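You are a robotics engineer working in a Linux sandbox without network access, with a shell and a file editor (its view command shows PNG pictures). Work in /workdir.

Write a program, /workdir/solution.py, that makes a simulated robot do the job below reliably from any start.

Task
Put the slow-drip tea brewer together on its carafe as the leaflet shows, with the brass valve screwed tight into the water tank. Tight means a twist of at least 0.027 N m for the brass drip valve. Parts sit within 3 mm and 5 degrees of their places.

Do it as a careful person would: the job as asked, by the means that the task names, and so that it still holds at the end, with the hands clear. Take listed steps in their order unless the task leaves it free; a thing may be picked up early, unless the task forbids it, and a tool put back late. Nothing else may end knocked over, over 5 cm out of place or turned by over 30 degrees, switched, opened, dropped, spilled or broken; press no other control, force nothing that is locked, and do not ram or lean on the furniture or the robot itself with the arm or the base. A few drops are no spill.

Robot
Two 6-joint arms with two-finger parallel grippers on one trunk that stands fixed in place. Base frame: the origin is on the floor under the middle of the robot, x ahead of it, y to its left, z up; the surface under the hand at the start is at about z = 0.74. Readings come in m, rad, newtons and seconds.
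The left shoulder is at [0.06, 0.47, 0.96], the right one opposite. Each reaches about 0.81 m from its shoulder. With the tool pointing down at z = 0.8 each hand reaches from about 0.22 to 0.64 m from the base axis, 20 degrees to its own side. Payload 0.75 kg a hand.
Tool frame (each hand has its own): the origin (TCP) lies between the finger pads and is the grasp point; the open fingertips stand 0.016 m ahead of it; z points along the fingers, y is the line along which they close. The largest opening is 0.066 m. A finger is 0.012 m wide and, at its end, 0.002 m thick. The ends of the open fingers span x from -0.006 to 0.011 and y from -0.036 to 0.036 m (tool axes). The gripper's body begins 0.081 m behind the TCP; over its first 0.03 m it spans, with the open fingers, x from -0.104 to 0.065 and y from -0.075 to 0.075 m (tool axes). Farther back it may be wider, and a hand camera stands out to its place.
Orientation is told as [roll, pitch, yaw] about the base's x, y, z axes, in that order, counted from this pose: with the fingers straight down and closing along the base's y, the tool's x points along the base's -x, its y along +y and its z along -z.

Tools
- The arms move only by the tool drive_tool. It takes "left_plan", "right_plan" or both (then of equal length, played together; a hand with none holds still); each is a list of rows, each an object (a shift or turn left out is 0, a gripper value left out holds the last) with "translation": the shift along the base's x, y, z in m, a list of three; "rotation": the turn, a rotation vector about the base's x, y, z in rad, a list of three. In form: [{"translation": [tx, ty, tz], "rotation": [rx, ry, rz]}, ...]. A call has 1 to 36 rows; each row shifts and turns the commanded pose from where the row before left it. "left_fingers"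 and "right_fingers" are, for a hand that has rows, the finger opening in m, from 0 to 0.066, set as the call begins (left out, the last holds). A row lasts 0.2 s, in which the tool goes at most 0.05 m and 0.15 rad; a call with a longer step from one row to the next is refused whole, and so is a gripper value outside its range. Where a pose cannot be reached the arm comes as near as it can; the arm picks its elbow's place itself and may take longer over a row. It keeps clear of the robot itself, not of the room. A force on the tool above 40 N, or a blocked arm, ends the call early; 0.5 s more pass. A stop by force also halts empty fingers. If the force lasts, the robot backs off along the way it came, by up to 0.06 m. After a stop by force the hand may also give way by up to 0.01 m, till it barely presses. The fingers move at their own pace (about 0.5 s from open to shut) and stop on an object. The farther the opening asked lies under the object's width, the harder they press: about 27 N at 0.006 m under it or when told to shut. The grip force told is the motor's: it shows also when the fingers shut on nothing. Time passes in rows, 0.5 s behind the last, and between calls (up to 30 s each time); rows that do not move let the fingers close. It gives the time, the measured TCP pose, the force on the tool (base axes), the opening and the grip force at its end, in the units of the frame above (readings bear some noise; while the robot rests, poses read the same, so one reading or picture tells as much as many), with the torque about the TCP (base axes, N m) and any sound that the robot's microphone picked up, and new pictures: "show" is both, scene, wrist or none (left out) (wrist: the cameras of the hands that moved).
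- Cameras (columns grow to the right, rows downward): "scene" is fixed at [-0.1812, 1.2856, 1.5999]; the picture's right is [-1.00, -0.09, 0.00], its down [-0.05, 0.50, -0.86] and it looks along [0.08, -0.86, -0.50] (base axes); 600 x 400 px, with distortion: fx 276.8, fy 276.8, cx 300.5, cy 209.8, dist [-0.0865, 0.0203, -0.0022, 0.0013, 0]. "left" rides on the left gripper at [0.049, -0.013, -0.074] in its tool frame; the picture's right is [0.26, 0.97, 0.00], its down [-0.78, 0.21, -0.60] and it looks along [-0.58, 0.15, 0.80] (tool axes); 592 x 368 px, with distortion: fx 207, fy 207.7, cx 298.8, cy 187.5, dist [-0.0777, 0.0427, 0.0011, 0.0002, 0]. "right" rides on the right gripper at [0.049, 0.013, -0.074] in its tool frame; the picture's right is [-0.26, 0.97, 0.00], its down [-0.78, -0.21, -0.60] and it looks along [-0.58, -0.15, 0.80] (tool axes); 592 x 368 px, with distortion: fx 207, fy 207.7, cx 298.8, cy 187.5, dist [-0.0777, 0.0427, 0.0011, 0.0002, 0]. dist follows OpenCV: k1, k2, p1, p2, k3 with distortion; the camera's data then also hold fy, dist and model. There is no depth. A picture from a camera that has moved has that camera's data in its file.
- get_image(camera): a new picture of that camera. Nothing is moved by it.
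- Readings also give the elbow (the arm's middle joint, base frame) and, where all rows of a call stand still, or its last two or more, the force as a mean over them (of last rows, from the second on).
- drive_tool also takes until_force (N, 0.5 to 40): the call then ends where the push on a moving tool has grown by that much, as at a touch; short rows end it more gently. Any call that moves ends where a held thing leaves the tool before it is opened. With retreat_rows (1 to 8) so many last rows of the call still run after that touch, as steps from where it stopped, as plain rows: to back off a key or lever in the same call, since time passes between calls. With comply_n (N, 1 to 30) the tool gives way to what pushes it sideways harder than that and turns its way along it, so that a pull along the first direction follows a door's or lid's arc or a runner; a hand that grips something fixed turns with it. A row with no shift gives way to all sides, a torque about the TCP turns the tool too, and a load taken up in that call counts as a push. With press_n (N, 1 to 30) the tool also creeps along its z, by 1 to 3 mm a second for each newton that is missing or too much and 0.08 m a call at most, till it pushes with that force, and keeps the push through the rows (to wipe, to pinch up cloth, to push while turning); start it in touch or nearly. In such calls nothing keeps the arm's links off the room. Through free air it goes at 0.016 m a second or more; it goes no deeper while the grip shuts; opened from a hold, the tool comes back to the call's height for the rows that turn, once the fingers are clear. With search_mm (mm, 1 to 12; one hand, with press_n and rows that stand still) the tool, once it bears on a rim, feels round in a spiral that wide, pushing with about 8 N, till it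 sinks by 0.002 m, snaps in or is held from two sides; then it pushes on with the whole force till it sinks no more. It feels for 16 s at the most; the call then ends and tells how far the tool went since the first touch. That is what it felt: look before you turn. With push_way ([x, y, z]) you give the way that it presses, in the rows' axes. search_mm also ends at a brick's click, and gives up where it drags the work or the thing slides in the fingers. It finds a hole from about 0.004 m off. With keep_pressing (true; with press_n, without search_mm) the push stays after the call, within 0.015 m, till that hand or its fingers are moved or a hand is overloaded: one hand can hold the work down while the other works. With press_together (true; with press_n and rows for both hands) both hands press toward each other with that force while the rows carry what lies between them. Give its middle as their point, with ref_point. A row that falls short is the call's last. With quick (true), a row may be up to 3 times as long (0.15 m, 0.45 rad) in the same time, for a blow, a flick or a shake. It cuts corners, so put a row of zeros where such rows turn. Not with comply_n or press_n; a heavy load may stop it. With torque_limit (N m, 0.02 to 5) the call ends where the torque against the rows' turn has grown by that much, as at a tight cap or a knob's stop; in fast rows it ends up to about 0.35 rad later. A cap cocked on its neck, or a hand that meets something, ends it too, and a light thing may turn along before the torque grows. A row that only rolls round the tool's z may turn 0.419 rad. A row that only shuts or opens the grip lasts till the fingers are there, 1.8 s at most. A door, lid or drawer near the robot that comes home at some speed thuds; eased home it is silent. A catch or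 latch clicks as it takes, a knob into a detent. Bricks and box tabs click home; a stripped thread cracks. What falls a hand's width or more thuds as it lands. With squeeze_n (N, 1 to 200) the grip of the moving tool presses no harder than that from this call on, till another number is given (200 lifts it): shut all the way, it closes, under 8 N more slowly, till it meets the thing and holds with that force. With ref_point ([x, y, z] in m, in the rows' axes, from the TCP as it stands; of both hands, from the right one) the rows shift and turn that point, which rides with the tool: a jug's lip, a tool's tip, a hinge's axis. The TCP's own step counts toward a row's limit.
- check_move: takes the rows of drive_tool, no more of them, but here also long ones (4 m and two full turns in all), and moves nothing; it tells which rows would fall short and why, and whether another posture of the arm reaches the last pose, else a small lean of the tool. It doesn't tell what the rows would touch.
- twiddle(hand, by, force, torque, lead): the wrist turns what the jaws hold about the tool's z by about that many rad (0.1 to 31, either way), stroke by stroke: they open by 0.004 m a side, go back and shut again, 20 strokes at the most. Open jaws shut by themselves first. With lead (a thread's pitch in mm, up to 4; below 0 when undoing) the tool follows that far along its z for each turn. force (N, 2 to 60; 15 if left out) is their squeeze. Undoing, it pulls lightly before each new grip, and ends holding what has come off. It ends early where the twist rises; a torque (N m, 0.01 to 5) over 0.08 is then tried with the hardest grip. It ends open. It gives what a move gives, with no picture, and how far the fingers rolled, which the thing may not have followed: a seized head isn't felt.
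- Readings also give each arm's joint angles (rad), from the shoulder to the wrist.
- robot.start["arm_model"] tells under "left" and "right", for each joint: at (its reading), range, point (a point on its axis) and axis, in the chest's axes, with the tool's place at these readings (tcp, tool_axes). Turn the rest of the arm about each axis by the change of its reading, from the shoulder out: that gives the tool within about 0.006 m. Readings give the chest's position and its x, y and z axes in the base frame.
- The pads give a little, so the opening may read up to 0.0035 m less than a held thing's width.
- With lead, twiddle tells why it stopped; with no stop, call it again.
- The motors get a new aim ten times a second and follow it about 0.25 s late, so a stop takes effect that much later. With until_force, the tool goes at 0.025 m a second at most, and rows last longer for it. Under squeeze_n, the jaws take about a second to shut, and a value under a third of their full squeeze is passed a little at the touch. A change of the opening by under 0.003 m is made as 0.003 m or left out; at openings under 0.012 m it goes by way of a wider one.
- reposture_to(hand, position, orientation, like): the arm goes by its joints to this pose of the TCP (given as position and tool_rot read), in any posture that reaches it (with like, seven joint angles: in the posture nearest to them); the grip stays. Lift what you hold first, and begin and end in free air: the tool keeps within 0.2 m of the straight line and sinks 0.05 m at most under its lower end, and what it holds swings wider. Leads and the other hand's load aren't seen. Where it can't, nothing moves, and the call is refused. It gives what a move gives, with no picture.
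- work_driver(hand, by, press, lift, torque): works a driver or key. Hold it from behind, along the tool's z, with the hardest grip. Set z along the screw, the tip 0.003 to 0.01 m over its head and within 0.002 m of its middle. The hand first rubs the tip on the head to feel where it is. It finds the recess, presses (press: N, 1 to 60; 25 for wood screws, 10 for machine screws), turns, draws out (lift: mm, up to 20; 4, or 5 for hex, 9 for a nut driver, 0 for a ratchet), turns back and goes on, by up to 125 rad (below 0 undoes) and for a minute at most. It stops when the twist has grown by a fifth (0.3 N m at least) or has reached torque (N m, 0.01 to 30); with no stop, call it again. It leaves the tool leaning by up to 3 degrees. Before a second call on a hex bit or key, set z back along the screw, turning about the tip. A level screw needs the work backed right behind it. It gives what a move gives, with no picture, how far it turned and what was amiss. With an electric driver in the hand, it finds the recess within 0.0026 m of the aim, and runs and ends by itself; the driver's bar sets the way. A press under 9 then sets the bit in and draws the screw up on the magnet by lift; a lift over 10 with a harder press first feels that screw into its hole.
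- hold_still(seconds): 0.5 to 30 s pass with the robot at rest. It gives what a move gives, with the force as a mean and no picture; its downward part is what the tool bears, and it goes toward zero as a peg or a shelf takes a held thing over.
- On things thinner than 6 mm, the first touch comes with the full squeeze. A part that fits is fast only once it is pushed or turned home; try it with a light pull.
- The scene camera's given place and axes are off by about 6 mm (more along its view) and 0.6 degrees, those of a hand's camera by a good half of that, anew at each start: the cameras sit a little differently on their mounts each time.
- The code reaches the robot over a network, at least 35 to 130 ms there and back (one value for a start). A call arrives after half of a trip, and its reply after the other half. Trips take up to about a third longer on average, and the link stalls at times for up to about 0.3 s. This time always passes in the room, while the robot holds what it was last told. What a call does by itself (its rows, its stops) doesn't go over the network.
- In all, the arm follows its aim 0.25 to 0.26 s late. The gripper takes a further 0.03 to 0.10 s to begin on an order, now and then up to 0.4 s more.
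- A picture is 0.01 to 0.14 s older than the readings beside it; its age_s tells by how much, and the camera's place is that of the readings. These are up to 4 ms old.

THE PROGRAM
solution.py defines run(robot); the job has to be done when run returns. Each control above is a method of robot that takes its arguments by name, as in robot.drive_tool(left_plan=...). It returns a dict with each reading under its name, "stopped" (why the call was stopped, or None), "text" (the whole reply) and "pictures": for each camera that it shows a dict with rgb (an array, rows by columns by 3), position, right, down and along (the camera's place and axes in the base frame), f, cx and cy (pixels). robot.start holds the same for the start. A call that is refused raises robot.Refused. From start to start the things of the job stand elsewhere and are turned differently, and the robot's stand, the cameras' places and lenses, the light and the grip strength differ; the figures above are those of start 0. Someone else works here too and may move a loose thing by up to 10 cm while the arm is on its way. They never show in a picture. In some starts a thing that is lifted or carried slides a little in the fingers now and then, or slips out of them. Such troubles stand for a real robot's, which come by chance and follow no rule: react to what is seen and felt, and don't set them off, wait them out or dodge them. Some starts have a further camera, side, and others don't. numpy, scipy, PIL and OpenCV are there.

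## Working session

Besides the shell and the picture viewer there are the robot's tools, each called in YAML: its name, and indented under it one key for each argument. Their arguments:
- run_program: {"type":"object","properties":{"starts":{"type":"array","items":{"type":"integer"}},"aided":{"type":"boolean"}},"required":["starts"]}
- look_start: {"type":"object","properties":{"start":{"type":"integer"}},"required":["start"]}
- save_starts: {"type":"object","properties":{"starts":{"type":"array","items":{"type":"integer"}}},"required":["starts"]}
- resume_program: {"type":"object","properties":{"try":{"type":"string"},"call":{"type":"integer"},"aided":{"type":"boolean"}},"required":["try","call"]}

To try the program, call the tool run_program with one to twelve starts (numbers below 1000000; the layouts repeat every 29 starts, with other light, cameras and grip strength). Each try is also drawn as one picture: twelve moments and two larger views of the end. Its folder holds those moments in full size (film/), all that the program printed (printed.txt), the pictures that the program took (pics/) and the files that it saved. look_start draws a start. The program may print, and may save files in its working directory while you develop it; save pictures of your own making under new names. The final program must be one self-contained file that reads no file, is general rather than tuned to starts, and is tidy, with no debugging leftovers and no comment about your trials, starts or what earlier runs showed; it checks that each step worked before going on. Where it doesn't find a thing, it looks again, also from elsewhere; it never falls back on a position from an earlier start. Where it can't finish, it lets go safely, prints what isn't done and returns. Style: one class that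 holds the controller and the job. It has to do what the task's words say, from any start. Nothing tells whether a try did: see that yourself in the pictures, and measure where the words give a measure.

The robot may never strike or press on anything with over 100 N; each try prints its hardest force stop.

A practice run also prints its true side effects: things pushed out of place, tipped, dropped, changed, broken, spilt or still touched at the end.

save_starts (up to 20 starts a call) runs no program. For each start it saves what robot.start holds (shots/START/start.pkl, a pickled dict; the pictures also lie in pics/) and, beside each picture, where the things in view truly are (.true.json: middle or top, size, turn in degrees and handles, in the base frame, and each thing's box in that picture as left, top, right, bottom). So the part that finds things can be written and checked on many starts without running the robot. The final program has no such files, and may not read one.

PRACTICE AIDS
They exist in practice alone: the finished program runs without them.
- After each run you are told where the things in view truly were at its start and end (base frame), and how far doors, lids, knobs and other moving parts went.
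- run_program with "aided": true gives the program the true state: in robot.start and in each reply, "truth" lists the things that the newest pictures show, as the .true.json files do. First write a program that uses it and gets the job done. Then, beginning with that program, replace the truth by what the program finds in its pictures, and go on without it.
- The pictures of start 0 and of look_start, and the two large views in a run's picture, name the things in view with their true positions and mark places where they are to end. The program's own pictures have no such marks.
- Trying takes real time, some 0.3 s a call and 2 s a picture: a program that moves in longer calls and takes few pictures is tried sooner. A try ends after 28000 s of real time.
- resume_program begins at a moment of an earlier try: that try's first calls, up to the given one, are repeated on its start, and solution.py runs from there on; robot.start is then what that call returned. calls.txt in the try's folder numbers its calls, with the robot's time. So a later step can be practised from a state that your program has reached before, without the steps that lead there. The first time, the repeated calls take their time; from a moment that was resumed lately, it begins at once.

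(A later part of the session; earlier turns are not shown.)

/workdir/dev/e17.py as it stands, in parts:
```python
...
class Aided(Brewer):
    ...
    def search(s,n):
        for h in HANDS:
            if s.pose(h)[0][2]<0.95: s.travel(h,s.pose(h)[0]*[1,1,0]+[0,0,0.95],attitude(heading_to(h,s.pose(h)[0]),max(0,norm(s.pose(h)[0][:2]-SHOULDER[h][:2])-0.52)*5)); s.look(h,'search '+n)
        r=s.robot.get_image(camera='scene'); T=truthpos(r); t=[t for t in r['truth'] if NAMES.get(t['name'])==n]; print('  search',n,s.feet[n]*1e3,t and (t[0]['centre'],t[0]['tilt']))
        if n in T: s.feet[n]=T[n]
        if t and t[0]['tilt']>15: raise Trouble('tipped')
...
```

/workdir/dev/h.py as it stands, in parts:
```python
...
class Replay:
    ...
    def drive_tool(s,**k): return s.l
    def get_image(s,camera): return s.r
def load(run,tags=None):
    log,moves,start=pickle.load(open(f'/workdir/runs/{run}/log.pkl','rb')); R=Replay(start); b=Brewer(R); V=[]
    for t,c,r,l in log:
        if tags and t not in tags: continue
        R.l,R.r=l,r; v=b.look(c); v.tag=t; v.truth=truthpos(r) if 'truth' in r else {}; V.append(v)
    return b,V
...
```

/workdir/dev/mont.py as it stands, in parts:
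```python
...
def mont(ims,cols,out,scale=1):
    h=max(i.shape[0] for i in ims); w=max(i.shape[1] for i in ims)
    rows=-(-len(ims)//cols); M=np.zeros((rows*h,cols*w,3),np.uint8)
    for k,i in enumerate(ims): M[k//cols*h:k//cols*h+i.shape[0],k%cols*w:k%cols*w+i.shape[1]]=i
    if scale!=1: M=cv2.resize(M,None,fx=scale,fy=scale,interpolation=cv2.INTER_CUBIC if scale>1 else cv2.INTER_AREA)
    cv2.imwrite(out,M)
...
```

```bash
cd /workdir && cat > dev/show.py <<'E'
import sys,pickle,cv2,numpy as np,re
from mont import mont
ims=[]
for run in sys.argv[1].split(','):
  log=pickle.load(open(f'/workdir/runs/{run}/log.pkl','rb'))[0]
  for k,(t,h,r,l,*x) in enumerate(log):
    if re.search(sys.argv[2],f'{t} #{k};'):
        im=r['pictures'][h]['rgb'][::-1,::-1,::-1][60:,130:462].astype(np.float32); im=cv2.resize((255*(im/255)**0.75).astype(np.uint8),None,fx=1.4,fy=1.4,interpolation=cv2.INTER_CUBIC)
        cv2.putText(im,f'{run[4:]} {k} {t} {h[0]}',(3,14),0,0.5,(0,255,255),1); ims.append(im)
mont(ims,4,'/workdir/pics/m.png',float(sys.argv[3]) if len(sys.argv)>3 else 1)
E
cat dev/mont.py; for s in 3 14 24 50 55; do echo == $s; tail -n 14 runs/034_start$s/say.txt | cut -c1-220; done; tail -5 runs/034_start3/calls.txt | cut -c1-300
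```

```text
import sys,cv2,numpy as np
def mont(ims,cols,out,scale=1):
    h=max(i.shape[0] for i in ims); w=max(i.shape[1] for i in ims)
    rows=-(-len(ims)//cols); M=np.zeros((rows*h,cols*w,3),np.uint8)
    for k,i in enumerate(ims): M[k//cols*h:k//cols*h+i.shape[0],k%cols*w:k%cols*w+i.shape[1]]=i
    if scale!=1: M=cv2.resize(M,None,fx=scale,fy=scale,interpolation=cv2.INTER_CUBIC if scale>1 else cv2.INTER_AREA)
    cv2.imwrite(out,M)
if __name__=='__main__':
    out,cols,scale,rot=sys.argv[1],int(sys.argv[2]),float(sys.argv[3]),int(sys.argv[4])
    ims=[cv2.imread(f) for f in sys.argv[5:]]
    if rot: ims=[i[::-1,::-1].copy() for i in ims]
    for i,f in zip(ims,sys.argv[5:]): cv2.putText(i,f.split('/')[-1][:-4],(3,14),0,0.5,(0,255,255),1)
    mont(ims,cols,out,scale)
== 3
50 pick collar left 0.0 0.0659 ('collar', [0.47, 0.347, 0.753], 0.74, 0, -63.0)
53 pick collar left 0.0 0.0659 ('collar', [0.47, 0.347, 0.753], 0.74, 0, -63.0)
57 shut collar left 0.0 0.056 ('collar', [0.47, 0.347, 0.753], 0.74, 0, -63.0)
61 aside collar left 0.01 0.056 ('collar', [0.407, 0.445, 0.779], 0.766, 0, -50.0)
65 near collar left 0.01 0.056 ('collar', [0.411, 0.446, 0.762], 0.749, 0, -51.0)
69 down collar left 0.01 0.056 ('collar', [0.411, 0.444, 0.753], 0.74, 0, -51.0)
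73 back collar left 0.0 0.0659 ('collar', [0.411, 0.444, 0.753], 0.74, 0, -51.0)
76 pick carafe left 0.54 0.0659 ('carafe', [0.484, -0.081, 0.784], 0.74, 0, -86.0)
79 pick carafe left 0.54 0.0659 ('carafe', [0.484, -0.081, 0.784], 0.74, 0, -86.0)
88 shut carafe left 0.55 0.0544 ('carafe', [0.486, -0.083, 0.784], 0.74, 0, -86.0)
== 14
274 pick tank right 0.0 0.0659 ('tank', [0.46, -0.312, 0.775], 0.74, 0, 95.0)
277 pick tank right 0.01 0.0659 ('tank', [0.46, -0.312, 0.775], 0.74, 0, 95.0)
281 shut tank right 0.0 0.0553 ('tank', [0.459, -0.31, 0.775], 0.74, 0, 96.0)
285 aside tank right 0.0 0.0553 ('plate', [0.441, 0.238, 0.907], 0.897, 0, -25.0) ('tank', [0.39, -0.179, 0.804], 0.769, 0, 115.0)
289 near tank right 0.01 0.0553 ('plate', [0.441, 0.238, 0.907], 0.897, 0, -25.0) ('tank', [0.389, -0.181, 0.782], 0.747, 0, 116.0)
296 down tank right 0.0 0.0553 ('plate', [0.441, 0.238, 0.907], 0.897, 0, -25.0) ('tank', [0.391, -0.18, 0.775], 0.74, 0, 116.0)
300 back tank right 0.01 0.0659 ('plate', [0.441, 0.238, 0.907], 0.897, 0, -25.0) ('tank', [0.391, -0.18, 0.775], 0.74, 0, 116.0)
304 pick tank left 0.74 0.0659 ('tank', [0.391, -0.18, 0.775], 0.74, 0, 116.0)
307 pick tank left 0.74 0.0659 ('tank', [0.391, -0.18, 0.775], 0.74, 0, 116.0)
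313 shut tank left 0.75 0.0559 ('tank', [0.392, -0.181, 0.775], 0.74, 0, 116.0)
317 aside tank left 0.75 0.0559 ('plate', [0.441, 0.238, 0.907], 0.897, 0, -25.0) ('tank', [0.437, 0.239, 0.97], 0.935, 0, 129.0)
321 near tank left 0.75 0.0559 ('plate', [0.441, 0.238, 0.907], 0.897, 0, -25.0) ('tank', [0.442, 0.239, 0.962], 0.926, 0, 129.0)
325 down tank left 0.76 0.0559 ('plate', [0.441, 0.237, 0.908], 0.897, 0, -25.0) ('tank', [0.442, 0.237, 0.943], 0.908, 0, 130.0)
329 back tank left 0.76 0.0659 ('plate', [0.438, 0.244, 0.913], 0.888, 27, -21.0) ('tank', [0.451, 0.233, 0.944], 0.898, 27, 131.0)
== 24
259 shut plate right 0.15 0.0545 ('plate', [0.547, -0.349, 0.751], 0.74, 0, -58.0)
263 aside plate right 0.14 0.0545 ('basket', [0.479, 0.213, 0.881], 0.858, 0, -6.0) ('plate', [0.516, -0.058, 0.773], 0.762, 1, -30.0)
267 near plate right 0.15 0.0545 ('basket', [0.479, 0.213, 0.881], 0.858, 0, -6.0) ('plate', [0.521, -0.057, 0.757], 0.746, 1, -30.0)
275 down plate right 0.16 0.0545 ('basket', [0.479, 0.213, 0.881], 0.858, 0, -6.0) ('plate', [0.522, -0.052, 0.751], 0.74, 0, -30.0)
279 back plate right 0.16 0.066 ('basket', [0.479, 0.213, 0.881], 0.858, 0, -6.0) ('plate', [0.522, -0.052, 0.751], 0.74, 0, -30.0)
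283 pick plate left 0.64 0.066 ('plate', [0.522, -0.052, 0.751], 0.74, 0, -30.0)
286 pick plate left 0.64 0.066 ('plate', [0.522, -0.052, 0.751], 0.74, 0, -30.0)
293 shut plate left 0.63 0.0538 ('plate', [0.521, -0.053, 0.751], 0.74, 0, -30.0)
297 aside plate left 0.63 0.0538 ('basket', [0.479, 0.213, 0.881], 0.858, 0, -6.0) ('plate', [0.468, 0.214, 0.93], 0.92, 1, 12.0)
301 near plate left 0.64 0.0538 ('basket', [0.479, 0.213, 0.881], 0.858, 0, -6.0) ('plate', [0.48, 0.213, 0.922], 0.911, 1, 12.0)
308 aside plate left 0.63 0.0538 ('basket', [0.48, 0.212, 0.881], 0.858, 0, -6.0) ('plate', [0.479, 0.212, 0.934], 0.923, 0, 12.0)
312 near plate left 0.63 0.0538 ('basket', [0.48, 0.212, 0.881], 0.858, 0, -6.0) ('plate', [0.48, 0.213, 0.922], 0.911, 0, 12.0)
318 aside plate left 0.63 0.0538 ('basket', [0.48, 0.211, 0.881], 0.858, 0, -9.0) ('plate', [0.478, 0.213, 0.93], 0.92, 0, 12.0)
322 near plate left 0.64 0.0538 ('basket', [0.48, 0.211, 0.881], 0.858, 0, -9.0) ('plate', [0.481, 0.211, 0.922], 0.911, 0, 12.0)
== 50
290 back valve left 0.01 0.0659 ('tank', [0.344, 0.077, 0.943], 0.908, 0, -106.0) ('valve', [0.344, 0.077, 0.966], 0.914, 0, -79.0)
293 knob left 0.01 0.0659 ('tank', [0.344, 0.077, 0.943], 0.908, 0, -106.0) ('valve', [0.344, 0.077, 0.966], 0.914, 0, -79.0)
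300 turned 5 5.0 True left 0.01 0.0145 ('tank', [0.344, 0.076, 0.943], 0.908, 0, -106.0) ('valve', [0.344, 0.076, 0.965], 0.913, 0, -5.0)
306 knob left 0.0 0.066 ('tank', [0.344, 0.077, 0.943], 0.908, 0, -106.0) ('valve', [0.344, 0.077, 0.965], 0.913, 0, -5.0)
313 turned 5 10.1 True left 0.0 0.0145 ('tank', [0.344, 0.078, 0.943], 0.908, 0, -107.0) ('valve', [0.344, 0.078, 0.964], 0.912, 0, 59.0)
319 knob left 0.01 0.0658 ('tank', [0.344, 0.078, 0.943], 0.908, 0, -107.0) ('valve', [0.344, 0.078, 0.964], 0.912, 0, 59.0)
328 turned 5 15.1 True left 0.01 0.0145 ('tank', [0.345, 0.078, 0.943], 0.908, 0, 123.0) ('valve', [0.345, 0.078, 0.963], 0.911, 0, 150.0)
334 knob left 0.0 0.0658 ('tank', [0.345, 0.078, 0.943], 0.908, 0, 122.0) ('valve', [0.345, 0.078, 0.963], 0.911, 0, 149.0)
341 turned 10 15.5 False left 0.01 0.0145 ('tank', [0.345, 0.079, 0.943], 0.908, 0, 114.0) ('valve', [0.345, 0.079, 0.964], 0.912, 0, 142.0)
347 knob left 0.0 0.0658 ('tank', [0.346, 0.078, 0.943], 0.908, 0, 114.0) ('valve', [0.346, 0.078, 0.963], 0.911, 0, 142.0)
353 turned 14 17.6 True left 0.04 0.0115 ('tank', [0.346, 0.079, 0.943], 0.908, 0, 24.0) ('valve', [0.346, 0.079, 0.963], 0.911, 0, 51.0)
358 knob left 0.0 0.0659 ('tank', [0.345, 0.075, 0.943], 0.908, 0, 24.0) ('valve', [0.345, 0.075, 0.963], 0.911, 0, 51.0)
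364 turned 17 19.6 True left 0.06 0.009 ('tank', [0.347, 0.074, 0.943], 0.908, 0, -69.0) ('valve', [0.347, 0.074, 0.963], 0.911, 0, -42.0)
369 knob left 0.01 0.0319 ('tank', [0.347, 0.079, 0.981], 0.944, 3, 48.0) ('valve', [0.346, 0.078, 1.001], 0.949, 3, 75.0)
== 55
169 pick plate right 0.3 0.0658 ('plate', [0.607, -0.192, 0.75], 0.74, 0, 67.0)
172 pick plate right 0.3 0.0658 ('plate', [0.607, -0.192, 0.75], 0.74, 0, 67.0)
176 shut plate right 0.3 0.055 ('plate', [0.607, -0.191, 0.751], 0.74, 0, 67.0)
180 aside plate right 0.3 0.055 ('basket', [0.341, 0.074, 0.881], 0.858, 0, 21.0) ('plate', [0.347, 0.085, 0.932], 0.921, 1, 102.0)
184 near plate right 0.3 0.055 ('basket', [0.341, 0.074, 0.881], 0.858, 0, 21.0) ('plate', [0.34, 0.074, 0.922], 0.911, 1, 103.0)
189 down plate right 0.31 0.055 ('basket', [0.342, 0.075, 0.881], 0.858, 0, 21.0) ('plate', [0.342, 0.074, 0.908], 0.897, 1, 103.0)
193 back plate right 0.3 0.066 ('basket', [0.342, 0.075, 0.881], 0.858, 0, 21.0) ('plate', [0.342, 0.075, 0.907], 0.897, 0, 103.0)
196 pick tank right 0.42 0.066 ('tank', [0.356, -0.178, 0.775], 0.74, 0, 45.0)
199 pick tank right 0.42 0.066 ('tank', [0.356, -0.178, 0.775], 0.74, 0, 45.0)
203 shut tank right 0.42 0.0547 ('tank', [0.357, -0.177, 0.775], 0.74, 0, 45.0)
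210 search tank right 0.01 0.066 ('plate', [0.342, 0.075, 0.907], 0.897, 0, 103.0) ('tank', [0.359, -0.176, 0.775], 0.74, 0, 46.0)
214 pick tank right 0.42 0.066 ('tank', [0.359, -0.176, 0.775], 0.74, 0, 46.0)
217 pick tank right 0.42 0.066 ('tank', [0.359, -0.176, 0.775], 0.74, 0, 46.0)
221 shut tank right 0.42 0.0552 ('tank', [0.36, -0.175, 0.775], 0.74, 0, 46.0)
86 109.5 s drive_tool
87 110.4 s drive_tool
88 110.5 s get_image
89 112.1 s drive_tool
90 114.2 s drive_tool
```

View /workdir/runs/034_start3/film.png

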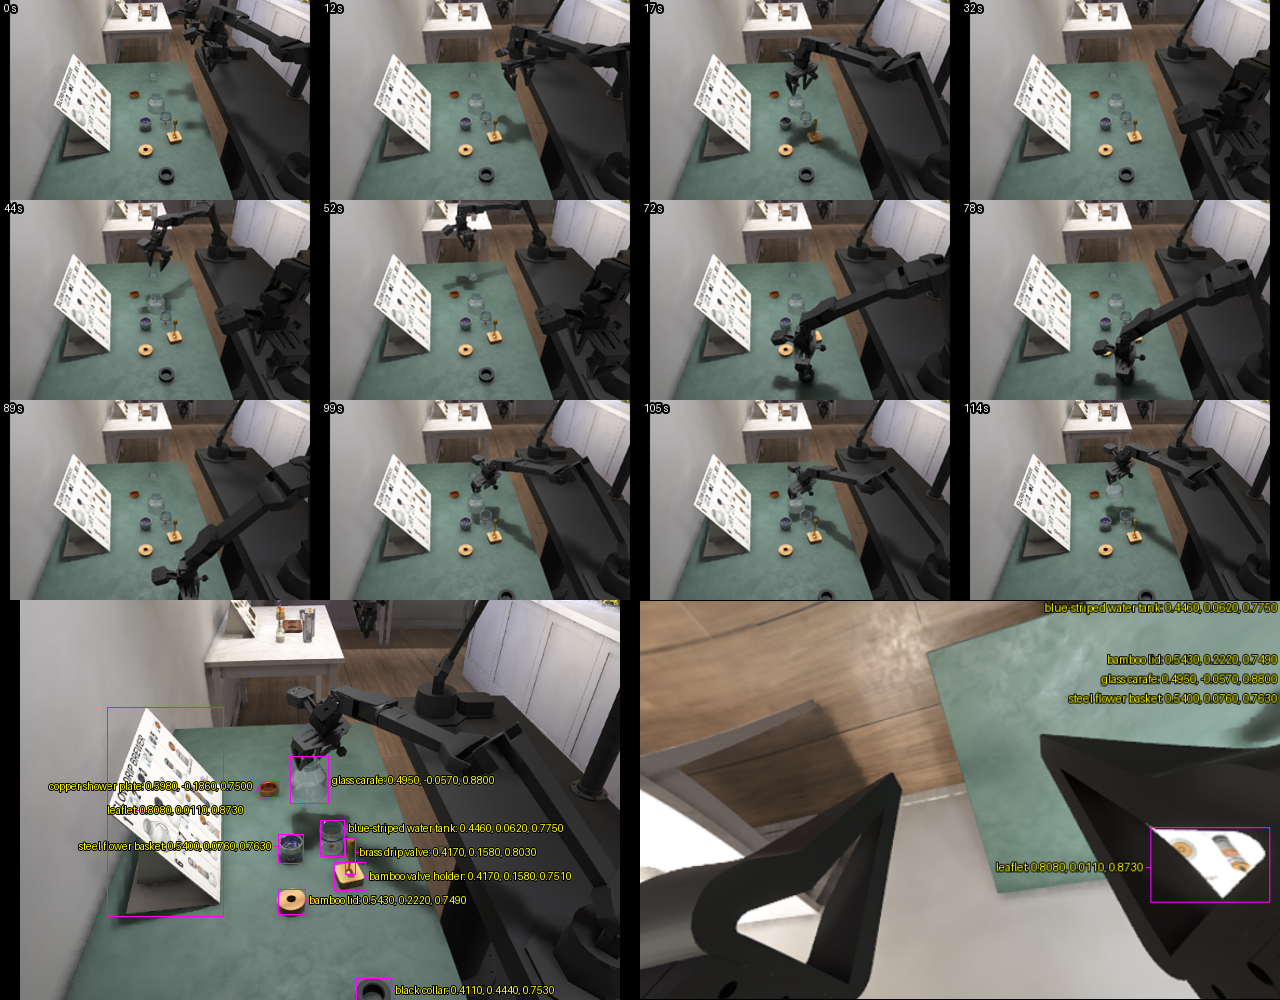

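```bash
cd /workdir && python - <<'E'
import pickle,numpy as np
np.set_printoptions(suppress=True,precision=3,linewidth=200)
for s,n in((14,5),(24,8),(50,8)):
    log=pickle.load(open(f'runs/034_start{s}/log.pkl','rb'))[0]
    for k,(t,h,r,l,x) in list(enumerate(log))[-n:]:
        print(s,k,t,h,l[h+'_position'],l[h+'_tool_rot'],l[h+'_ft_force'],l[h+'_finger_gap'],x['load'] and x['load'].foot*1e3)
E
cd dev && python show.py 034_start14 '(pick|shut|aside|near|down|back) tank' 
```

```text
14 79 shut tank left [0.3912, -0.1781, 0.8006] [0.019, -0.742, -1.114] [2.1, -2.9, 2.9] 0.0559 [42.067 -0.445 48.562]
14 80 aside tank left [0.4351, 0.2407, 0.9963] [0.019, -0.742, -0.879] [0.1, -1.2, 3.3] 0.0559 [42.067 -0.445 48.562]
14 81 near tank left [0.44, 0.2405, 0.9876] [0.014, -0.742, -0.874] [1.9, -0.6, 4.9] 0.0559 [39.952 -0.532 48.349]
14 82 down tank left [0.44, 0.2384, 0.9691] [0.014, -0.752, -0.869] [3.1, 0.7, 10.3] 0.0559 [39.512 -0.199 47.844]
14 83 back tank left [0.4164, 0.2649, 1.0053] [0.021, -0.751, -0.869] [12.3, -5.7, -1.1] 0.0659 None
24 70 pick plate left [0.5094, -0.0413, 0.7785] [0.058, -0.604, -1.084] [-14.7, 15.2, 4.8] 0.066 None
24 71 shut plate left [0.5205, -0.0526, 0.7553] [0.06, -0.6, -1.079] [19.8, -19.9, -2.0] 0.0538 [ 9.675  0.749 20.171]
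24 72 aside plate left [0.4716, 0.215, 0.939] [0.076, -0.618, -0.337] [2.3, -2.1, 4.2] 0.0538 [ 9.675  0.749 20.171]
24 73 near plate left [0.4828, 0.2136, 0.9303] [0.073, -0.627, -0.342] [0.6, -2.0, 5.0] 0.0538 [14.862 -0.21  16.032]
24 74 aside plate left [0.4819, 0.2134, 0.9417] [0.079, -0.621, -0.344] [10.8, -7.3, -3.5] 0.0538 [14.327  0.229 15.854]
24 75 near plate left [0.4825, 0.2134, 0.9302] [0.078, -0.623, -0.342] [0.4, -1.1, 5.6] 0.0538 [13.747 -0.525 15.451]
24 76 aside plate left [0.4812, 0.2137, 0.9384] [0.084, -0.62, -0.348] [8.1, -6.8, -4.9] 0.0538 [13.951  0.457 15.937]
24 77 near plate left [0.4836, 0.2123, 0.9305] [0.08, -0.626, -0.342] [1.4, -0.6, 3.8] 0.0538 [14.474 -0.024 15.737]
50 78 turned 5 15.1 True left [0.3424, 0.0733, 1.0112] [0.021, 0.019, 2.835] [-2.8, 2.1, 7.5] 0.0145 None
50 79 knob left [0.343, 0.0719, 1.0256] [-0.019, 0.037, 1.594] [-3.0, 4.0, -6.1] 0.0658 None
50 80 turned 10 15.5 False left [0.3432, 0.0737, 1.0063] [-0.016, 0.018, 1.183] [-3.5, 5.6, 0.0] 0.0145 None
50 81 knob left [0.344, 0.0727, 1.0253] [-0.016, 0.031, 1.6] [-4.3, 7.9, -7.2] 0.0658 None
50 82 turned 14 17.6 True left [0.3442, 0.0742, 0.9961] [-0.007, 0.003, -0.438] [-1.1, 1.6, 7.9] 0.0115 None
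50 83 knob left [0.3449, 0.0738, 1.0265] [-0.017, 0.035, 1.604] [1.9, 0.0, -6.2] 0.0659 None
50 84 turned 17 19.6 True left [0.3428, 0.0703, 0.9853] [0.007, 0.021, -0.445] [6.4, -8.1, 13.6] 0.009 None
50 85 knob left [0.343, 0.07, 1.0243] [-0.013, 0.03, 1.597] [0.0, 1.4, -9.0] 0.0319 None
```

View /workdir/pics/m.png

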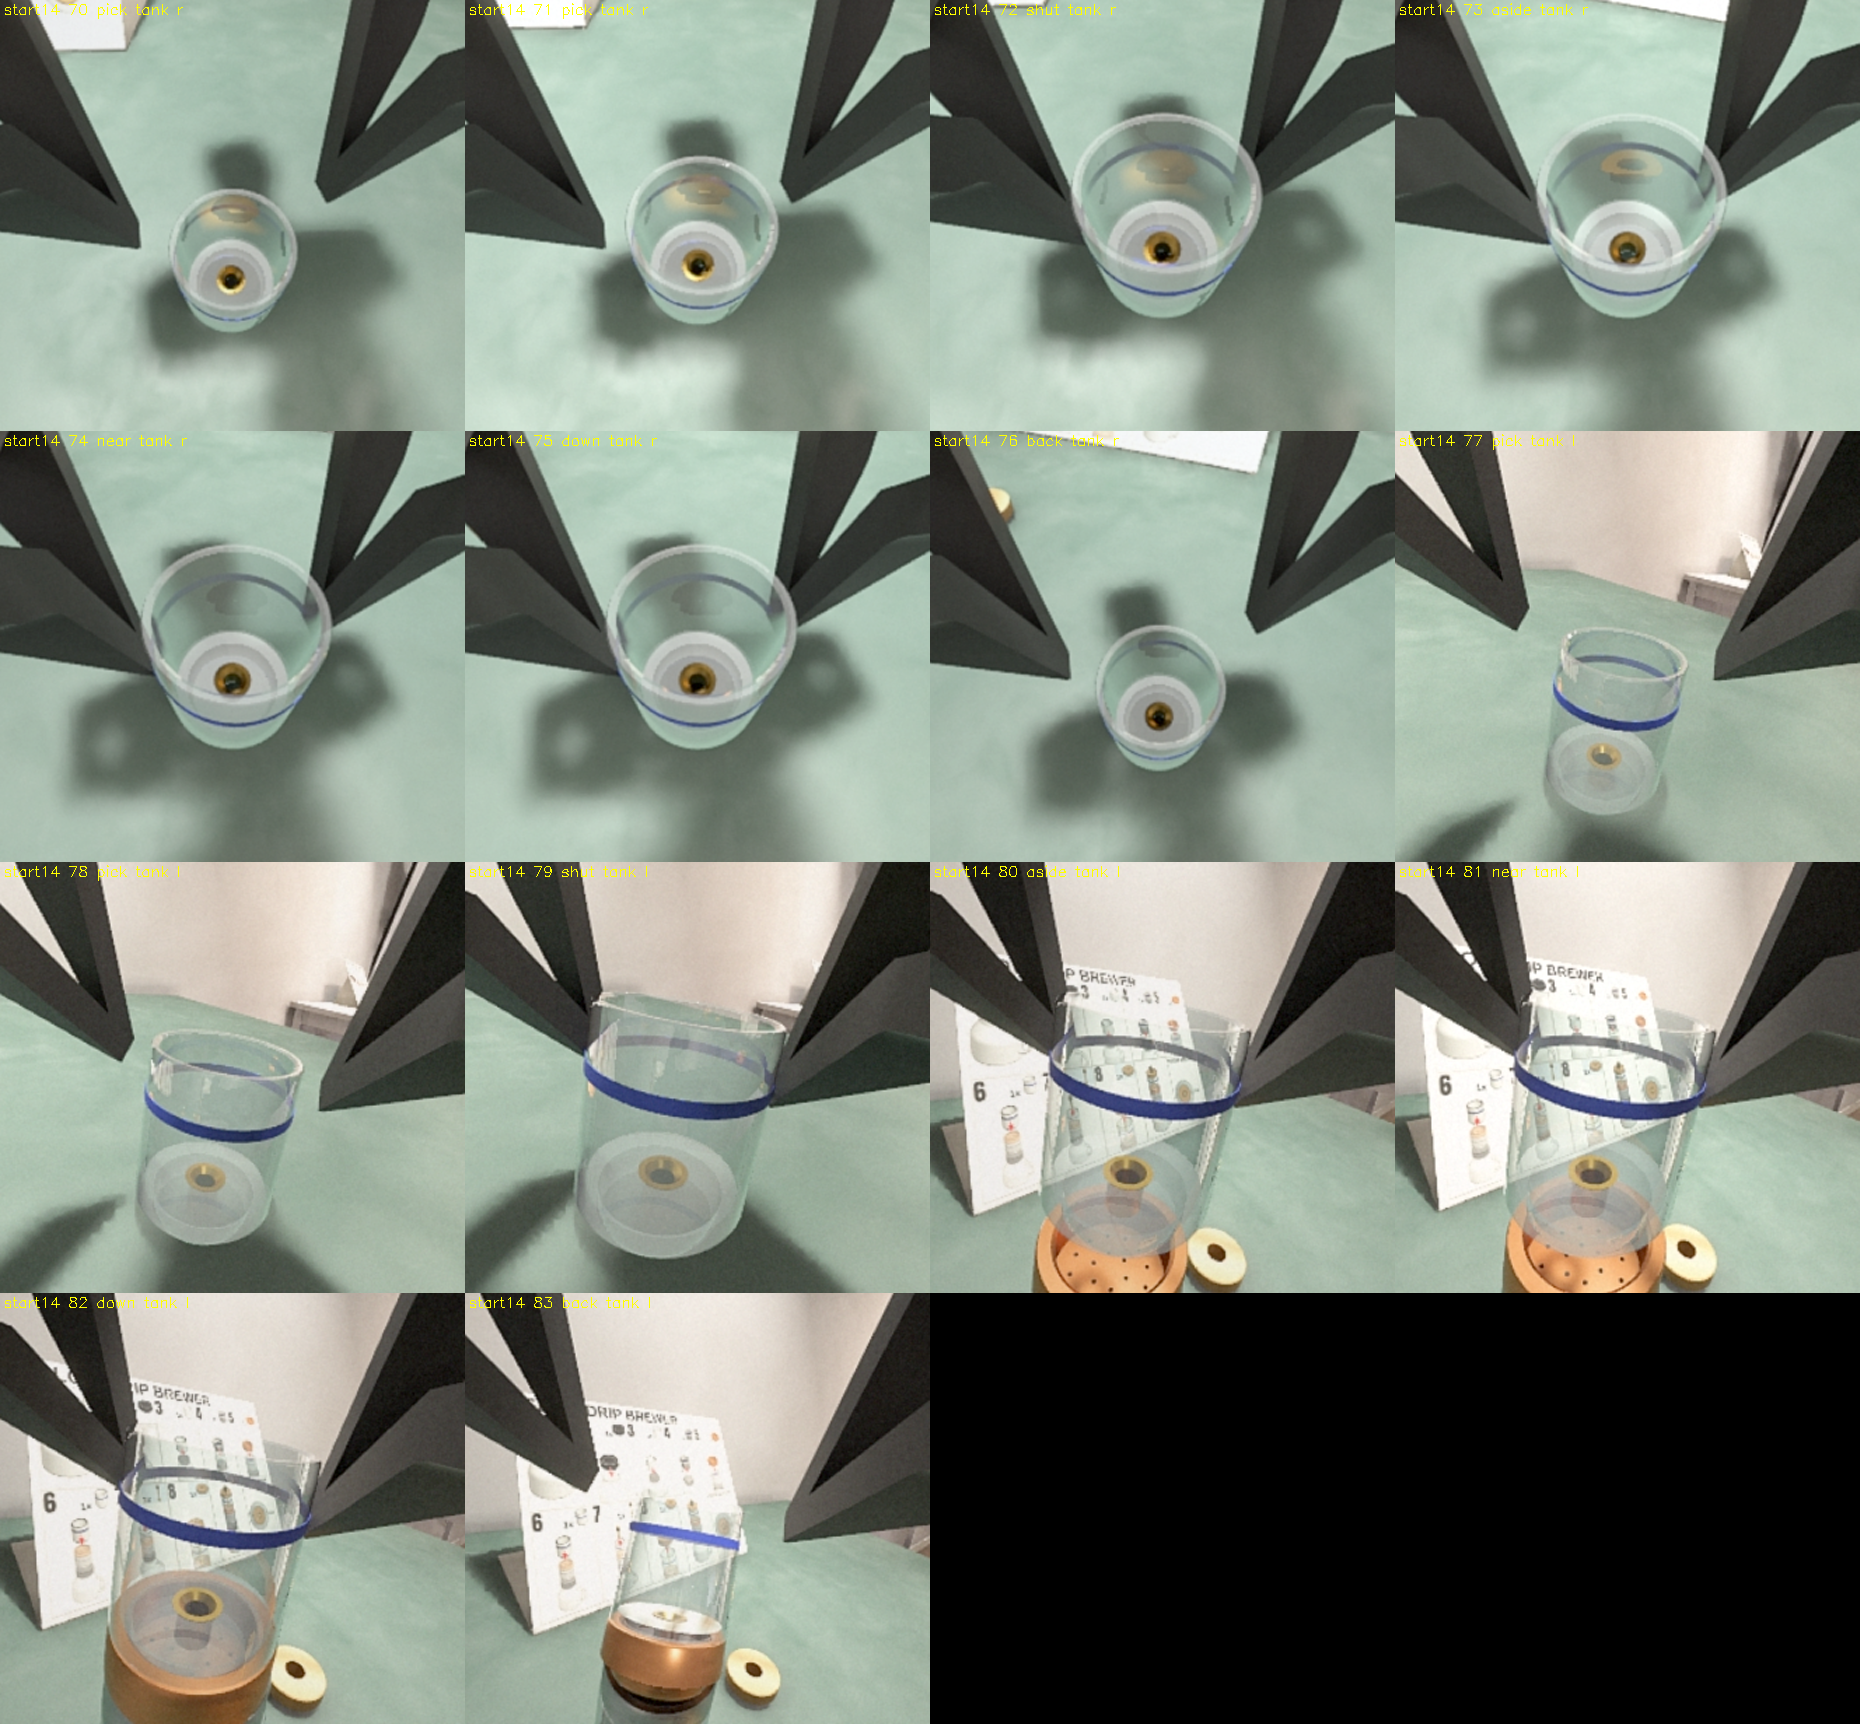

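```bash
cd /workdir && cat dev/mkres.py; sed -n 318,330p runs/034_start14/calls.txt; cat > dev/e18.py <<'E'
np.set_printoptions(suppress=True,precision=4,linewidth=200)
def run(robot):
    def show(tag,r):
        p=robot.get_image(camera='left')
        print(tag,r['left_position'],r['left_tool_rot'],r['left_finger_gap'],r['left_ft_force'],[(t['name'][:6],t['centre'],t['tilt']) for t in p['truth'] if t['name'][:4] in('blue','copp')])
    z={"translation":[0,0,0]}
    show('start',robot.drive_tool(left_plan=[z]))
    show('open',robot.drive_tool(left_plan=[z]*3,left_fingers=0.066))
    d=np.array([0.4164-0.44,0.2649-0.2384,1.0053-0.9691]); d/=norm(d)
    for k in range(6): show('back',robot.drive_tool(left_plan=[{"translation":list(d*0.012)}]))
E
cat src/a_head.py dev/e18.py > solution.py
```

```text
import sys,base64
run,exp=sys.argv[1:3]
import glob
s=''.join(open(f).read() for f in sorted(glob.glob('src/[a-y]_*.py')))
e=open('dev/e14.py').read(); e=e[:e.index('def run(robot)')]
st=base64.b64encode(open(f'runs/{run}/state.pkl','rb').read()).decode()
open('solution.py','w').write(s+e+f"\nimport base64\nSTATE={st!r}\n"+"""
def brief(r,h): return {k:r[k] for k in r if k not in('pictures','text','truth') and not k.startswith(('left_','right_','chest'))},r[h+'_position'],r[h+'_ft_force'],r[h+'_moment'],r[h+'_finger_gap']
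def run(robot):
    s=Aided(Tap(robot)); s.arms,s.feet,s.site,h,at,R=pickle.loads(base64.b64decode(STATE))
    try: exp(s,h,at,R)
    finally: pickle.dump((s.log,{},robot.start),open('log.pkl','wb'))
"""+open(exp).read())
318 420.5 s drive_tool
319 421.5 s drive_tool
320 422.3 s drive_tool
321 422.4 s get_image
322 423.2 s drive_tool
323 424.9 s drive_tool
324 425.7 s drive_tool
325 425.8 s get_image
326 428.0 s drive_tool
327 430.0 s drive_tool
328 430.9 s drive_tool
329 431.0 s get_image
```

resume_program:
  try: "034_start14"
  call: 325
  aided: true

```text
start 14: the program ran to its end; ended at 434 s after 16 calls; force stops 0; side effects: none; picture: runs/035_start14/film.png
truly, at the start (base frame, m): glass carafe middle [0.321, 0.002, 0.784], turned -165.0 degrees; black collar middle [0.42, -0.124, 0.753], turned -37.0 degrees; short glass chamber middle [0.31, -0.349, 0.769], turned 34.0 degrees; steel flower basket middle [0.466, 0.367, 0.763], turned -145.0 degrees; copper shower plate middle [0.566, -0.098, 0.75], turned -88.0 degrees; blue-striped water tank middle [0.46, -0.312, 0.775], turned 95.0 degrees; bamboo lid middle [0.45, 0.238, 0.749], turned 166.0 degrees; brass drip valve middle [0.321, 0.173, 0.803], turned -87.0 degrees; bamboo valve holder middle [0.321, 0.173, 0.751], turned -87.0 degrees
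truly, at the end (base frame, m): glass carafe middle [0.432, 0.229, 0.784], turned -127.0 degrees; black collar middle [0.442, 0.242, 0.831], turned 13.0 degrees; short glass chamber middle [0.441, 0.241, 0.861], turned 90.0 degrees; steel flower basket middle [0.441, 0.24, 0.881], turned 112.0 degrees; copper shower plate middle [0.437, 0.244, 0.914], turned -21.0 degrees; blue-striped water tank middle [0.452, 0.23, 0.943], turned 131.0 degrees; bamboo lid middle [0.49, 0.07, 0.749], turned -137.0 degrees; bamboo valve holder middle [0.321, 0.173, 0.751], turned -87.0 degrees
start [0.4395, 0.2383, 0.966] [0.014, -0.75, -0.88] 0.0559 [1.0, -2.4, 4.5] [('copper', [0.434, 0.247, 0.913], 16), ('blue-s', [0.439, 0.24, 0.948], 16)]
open [0.4394, 0.2385, 0.9657] [0.016, -0.749, -0.881] 0.0659 [-1.0, 0.7, -0.7] [('copper', [0.437, 0.244, 0.914], 33), ('blue-s', [0.452, 0.23, 0.943], 33)]
back [0.4347, 0.2439, 0.9629] [0.004, -0.724, -0.867] 0.0659 [12.0, -5.9, -2.1] [('copper', [0.437, 0.244, 0.914], 33), ('blue-s', [0.452, 0.23, 0.943], 33)]
back [0.4296, 0.2504, 0.9713] [0.003, -0.725, -0.866] 0.0659 [12.4, -7.2, -1.9] [('copper', [0.437, 0.244, 0.914], 33), ('blue-s', [0.452, 0.23, 0.943], 33)]
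back [0.4238, 0.2565, 0.9809] [0.004, -0.726, -0.867] 0.0659 [11.2, -5.9, -1.4] [('copper', [0.437, 0.244, 0.914], 33), ('blue-s', [0.452, 0.23, 0.943], 33)]
back [0.4188, 0.2628, 0.9897] [0.004, -0.726, -0.867] 0.0659 [12.0, -6.0, -0.4] [('copper', [0.437, 0.244, 0.914], 33), ('blue-s', [0.452, 0.23, 0.943], 33)]
back [0.4136, 0.2682, 0.9985] [0.004, -0.727, -0.869] 0.0659 [12.9, -5.7, -0.3] [('copper', [0.437, 0.244, 0.914], 33), ('blue-s', [0.452, 0.23, 0.943], 33)]
back [0.4079, 0.2747, 1.0082] [0.004, -0.727, -0.867] 0.0659 [11.4, -5.3, -0.6] [('copper', [0.437, 0.244, 0.914], 33), ('blue-s', [0.452, 0.23, 0.943], 33)]
```

```bash
cd /workdir && cat > dev/e18.py <<'E'
np.set_printoptions(suppress=True,precision=4,linewidth=200)
def run(robot):
    def show(tag,r):
        p=robot.get_image(camera='left')
        print(tag,r['time'],r['left_position'],r['left_finger_gap'],r['left_ft_force'],[(t['name'][:6],t['centre'],t['tilt']) for t in p['truth'] if t['name'][:4] in('blue','copp')])
    z={"translation":[0,0,0]}
    for k in range(8): show('hold',robot.drive_tool(left_plan=[z]))
E
cat src/a_head.py dev/e18.py > solution.py
```

```text
(no output)
```

resume_program:
  try: "034_start14"
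  call: 322
  aided: true

```text
start 14: the program ran to its end; ended at 431 s after 16 calls; force stops 0; side effects: db tank is still touched; picture: runs/036_start14/film.png
truly, at the start (base frame, m): glass carafe middle [0.321, 0.002, 0.784], turned -165.0 degrees; black collar middle [0.42, -0.124, 0.753], turned -37.0 degrees; short glass chamber middle [0.31, -0.349, 0.769], turned 34.0 degrees; steel flower basket middle [0.466, 0.367, 0.763], turned -145.0 degrees; copper shower plate middle [0.566, -0.098, 0.75], turned -88.0 degrees; blue-striped water tank middle [0.46, -0.312, 0.775], turned 95.0 degrees; bamboo lid middle [0.45, 0.238, 0.749], turned 166.0 degrees; brass drip valve middle [0.321, 0.173, 0.803], turned -87.0 degrees; bamboo valve holder middle [0.321, 0.173, 0.751], turned -87.0 degrees
truly, at the end (base frame, m): glass carafe middle [0.425, 0.226, 0.784], turned -136.0 degrees; black collar middle [0.438, 0.238, 0.831], turned 20.0 degrees; short glass chamber middle [0.439, 0.237, 0.861], turned 97.0 degrees; steel flower basket middle [0.44, 0.237, 0.881], turned 119.0 degrees; copper shower plate middle [0.441, 0.238, 0.907], turned -25.0 degrees; blue-striped water tank middle [0.44, 0.239, 0.954], turned 130.0 degrees; bamboo lid middle [0.49, 0.07, 0.749], turned -137.0 degrees; bamboo valve holder middle [0.321, 0.173, 0.751], turned -87.0 degrees; leaflet middle [0.775, 0.061, 0.873], turned -83.0 degrees
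hold 424.0 [0.4388, 0.24, 0.9827] 0.0559 [2.1, -0.2, 5.6] [('copper', [0.441, 0.238, 0.907], 0), ('blue-s', [0.441, 0.239, 0.957], 0)]
hold 425.0 [0.4388, 0.2399, 0.9822] 0.0559 [2.5, 0.6, 5.6] [('copper', [0.441, 0.238, 0.907], 0), ('blue-s', [0.441, 0.239, 0.956], 0)]
hold 425.9 [0.4386, 0.24, 0.9819] 0.0559 [0.9, 0.1, 4.1] [('copper', [0.441, 0.238, 0.907], 0), ('blue-s', [0.441, 0.239, 0.956], 0)]
hold 426.8 [0.4383, 0.2402, 0.9817] 0.0559 [1.1, 0.9, 4.5] [('copper', [0.441, 0.238, 0.907], 0), ('blue-s', [0.44, 0.239, 0.956], 0)]
hold 427.7 [0.4382, 0.2402, 0.9814] 0.0559 [0.6, 0.5, 3.7] [('copper', [0.441, 0.238, 0.907], 0), ('blue-s', [0.44, 0.239, 0.955], 0)]
hold 428.7 [0.4383, 0.2403, 0.9812] 0.0559 [0.1, 1.0, 4.4] [('copper', [0.441, 0.238, 0.907], 0), ('blue-s', [0.44, 0.239, 0.955], 0)]
hold 429.6 [0.4382, 0.2403, 0.981] 0.0559 [0.3, 0.3, 3.5] [('copper', [0.441, 0.238, 0.907], 0), ('blue-s', [0.44, 0.239, 0.955], 0)]
hold 430.5 [0.4381, 0.2403, 0.9808] 0.0559 [-1.4, 2.3, 4.1] [('copper', [0.441, 0.238, 0.907], 0), ('blue-s', [0.44, 0.239, 0.954], 0)]
```

```bash
cd /workdir && cat > dev/e18.py <<'E'
np.set_printoptions(suppress=True,precision=4,linewidth=200)
def run(robot):
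    for k in range(20):
        p=robot.get_image(camera='left')
        print(p.get('time'),p.get('left_position'),p.get('left_ft_force'),[(t['name'][:4],*t['centre'],t['tilt']) for t in p['truth'] if t['name'][:4] in('blue','copp','stee','shor','glas')])
E
cat src/a_head.py dev/e18.py > solution.py
```

```text
(no output)
```

resume_program:
  try: "034_start14"
  call: 323
  aided: true

```text
start 14: the program ran to its end; ended at 427 s after 20 calls; force stops 0; side effects: db tank is still touched; picture: runs/037_start14/film.png
truly, at the start (base frame, m): glass carafe middle [0.321, 0.002, 0.784], turned -165.0 degrees; black collar middle [0.42, -0.124, 0.753], turned -37.0 degrees; short glass chamber middle [0.31, -0.349, 0.769], turned 34.0 degrees; steel flower basket middle [0.466, 0.367, 0.763], turned -145.0 degrees; copper shower plate middle [0.566, -0.098, 0.75], turned -88.0 degrees; blue-striped water tank middle [0.46, -0.312, 0.775], turned 95.0 degrees; bamboo lid middle [0.45, 0.238, 0.749], turned 166.0 degrees; brass drip valve middle [0.321, 0.173, 0.803], turned -87.0 degrees; bamboo valve holder middle [0.321, 0.173, 0.751], turned -87.0 degrees
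truly, at the end (base frame, m): glass carafe middle [0.432, 0.229, 0.784], turned -127.0 degrees; black collar middle [0.442, 0.242, 0.831], turned 13.0 degrees; short glass chamber middle [0.441, 0.241, 0.861], turned 90.0 degrees; steel flower basket middle [0.44, 0.241, 0.881], turned 111.0 degrees; copper shower plate middle [0.434, 0.247, 0.913], turned -23.0 degrees; blue-striped water tank middle [0.439, 0.24, 0.948], turned 132.0 degrees; bamboo lid middle [0.49, 0.07, 0.749], turned -137.0 degrees; bamboo valve holder middle [0.321, 0.173, 0.751], turned -87.0 degrees; leaflet middle [0.775, 0.061, 0.873], turned -83.0 degrees
37, 0.881, 0), ('copp', 0.441, 0.237, 0.908, 0), ('blue', 0.442, 0.237, 0.943, 0)]
None None None [('glas', 0.425, 0.226, 0.784, 0), ('shor', 0.439, 0.237, 0.861, 0), ('stee', 0.441, 0.237, 0.881, 0), ('copp', 0.441, 0.237, 0.908, 0), ('blue', 0.442, 0.237, 0.943, 0)]
None None None [('glas', 0.425, 0.226, 0.784, 0), ('shor', 0.439, 0.237, 0.861, 0), ('stee', 0.441, 0.237, 0.881, 0), ('copp', 0.441, 0.237, 0.908, 0), ('blue', 0.442, 0.237, 0.943, 0)]
None None None [('glas', 0.425, 0.226, 0.784, 0), ('shor', 0.439, 0.237, 0.861, 0), ('stee', 0.441, 0.237, 0.881, 0), ('copp', 0.441, 0.237, 0.908, 0), ('blue', 0.442, 0.237, 0.943, 0)]
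None None None [('glas', 0.432, 0.229, 0.784, 0), ('shor', 0.441, 0.242, 0.861, 0), ('stee', 0.44, 0.241, 0.881, 0), ('copp', 0.434, 0.247, 0.913, 12), ('blue', 0.439, 0.24, 0.95, 16)]
None None None [('glas', 0.432, 0.229, 0.784, 0), ('shor', 0.441, 0.241, 0.861, 0), ('stee', 0.44, 0.241, 0.881, 0), ('copp', 0.434, 0.247, 0.913, 15), ('blue', 0.439, 0.24, 0.949, 16)]
None None None [('glas', 0.432, 0.229, 0.784, 0), ('shor', 0.441, 0.241, 0.861, 0), ('stee', 0.44, 0.241, 0.881, 0), ('copp', 0.434, 0.247, 0.913, 15), ('blue', 0.439, 0.24, 0.949, 16)]
None None None [('glas', 0.432, 0.229, 0.784, 0), ('shor', 0.441, 0.241, 0.861, 0), ('stee', 0.44, 0.241, 0.881, 0), ('copp', 0.434, 0.247, 0.913, 15), ('blue', 0.439, 0.24, 0.949, 16)]
None None None [('glas', 0.432, 0.229, 0.784, 0), ('shor', 0.441, 0.241, 0.861, 0), ('stee', 0.44, 0.241, 0.881, 0), ('copp', 0.434, 0.247, 0.913, 16), ('blue', 0.439, 0.24, 0.949, 16)]
None None None [('glas', 0.432, 0.229, 0.784, 0), ('shor', 0.441, 0.241, 0.861, 0), ('stee', 0.44, 0.241, 0.881, 0), ('copp', 0.434, 0.247, 0.913, 16), ('blue', 0.439, 0.24, 0.948, 16)]
None None None [('glas', 0.432, 0.229, 0.784, 0), ('shor', 0.441, 0.241, 0.861, 0), ('stee', 0.44, 0.241, 0.881, 0), ('copp', 0.434, 0.247, 0.913, 16), ('blue', 0.439, 0.24, 0.948, 16)]
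None None None [('glas', 0.432, 0.229, 0.784, 0), ('shor', 0.441, 0.241, 0.861, 0), ('stee', 0.44, 0.241, 0.881, 0), ('copp', 0.434, 0.247, 0.913, 16), ('blue', 0.439, 0.24, 0.948, 16)]
None None None [('glas', 0.432, 0.229, 0.784, 0), ('shor', 0.441, 0.241, 0.861, 0), ('stee', 0.44, 0.241, 0.881, 0), ('copp', 0.434, 0.247, 0.913, 16), ('blue', 0.439, 0.24, 0.948, 16)]
None None None [('glas', 0.432, 0.229, 0.784, 0), ('shor', 0.441, 0.241, 0.861, 0), ('stee', 0.44, 0.241, 0.881, 0), ('copp', 0.434, 0.247, 0.913, 16), ('blue', 0.439, 0.24, 0.948, 16)]
```

```bash
cd /workdir/dev && cat > idx.py <<'E'
import pickle,glob,numpy as np,collections
C=collections.defaultdict(list)
for f in sorted(glob.glob('/workdir/runs/03[34]_*/log.pkl')):
    log=pickle.load(open(f,'rb'))[0]
    for k,(t,h,r,l,x) in enumerate(log):
        if t.startswith('shut'):
            a=l[h+'_tool_rot']; C[t[5:]].append('%s#%d%s:%.2f'%(f.split('/')[3][9:],k,h[0],np.arccos(np.cos(a[0])*np.cos(a[1]))))
for k,v in C.items(): print(k,' '.join(v))
E
python idx.py; python show.py 034_start8 '(aside|near|back) (collar|chamber|basket|plate|lid)' 0.8
```

```text
carafe 5#16l:0.01 5#20l:0.01 14#23l:0.01 16#23l:0.50 24#25r:0.13 24#29r:0.13 24#36l:0.62 3#23l:0.54 30#23l:0.31 35#23l:0.05 40#23l:0.46 46#16l:0.01 50#23r:0.32 55#16l:0.32 57#18r:0.44 8#23l:0.52
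collar 5#27l:0.01 14#30l:0.53 16#30l:0.05 24#43l:0.41 3#16l:0.05 30#16l:0.01 30#30l:0.02 35#33l:0.05 35#37l:0.04 35#41l:0.05 40#30l:0.04 46#23l:0.16 50#30r:0.32 55#23l:0.02 57#25l:0.18 8#30l:0.05
chamber 5#34l:0.17 14#37r:0.03 14#44l:0.53 16#37l:0.60 24#50l:0.13 30#37r:0.28 35#48l:0.45 40#37r:0.66 46#30l:0.01 50#16l:0.19 50#37l:0.19 55#30r:0.32 57#32l:0.43 8#37r:0.32 8#44l:0.53
basket 5#41l:0.01 14#51l:0.01 16#44r:0.55 16#51l:0.05 24#57l:0.04 30#44l:0.43 35#16l:0.19 35#55l:0.05 40#16l:0.04 40#44l:0.04 46#37l:0.64 50#44l:0.04 55#37l:0.74 57#39l:0.03 8#51l:0.06
plate 5#48r:0.13 14#58r:0.32 14#65l:0.01 16#58r:0.02 16#65l:0.26 24#64r:0.14 24#71l:0.60 30#51r:0.39 35#62r:0.33 35#69l:0.19 40#51r:0.04 40#58l:0.58 46#44l:0.31 50#51r:0.32 50#54r:0.32 55#44r:0.28 57#46r:0.53 8#58r:0.17 8#65l:0.06
tank 5#55r:0.28 14#72r:0.04 14#79l:0.74 16#72r:0.66 16#79l:0.70 30#60r:0.40 35#76l:0.19 40#65r:0.71 46#51r:0.04 46#58l:0.73 50#61r:0.40 55#51r:0.44 55#55r:0.44 57#53r:0.53 8#72r:0.04 8#79l:0.72
valve 5#62l:0.01 16#86l:0.05 30#67l:0.02 35#83l:0.04 40#72l:0.04 46#65l:0.01 46#69l:0.01 50#68l:0.03 57#60l:0.02 8#86l:0.05
lid 5#79l:0.01 14#16l:0.01 16#16l:0.04 16#103l:0.05 24#18l:0.04 30#84l:0.02 35#100l:0.05 40#89l:0.20 46#86l:0.42 57#77l:0.17 8#16l:0.06 8#103l:0.04
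```

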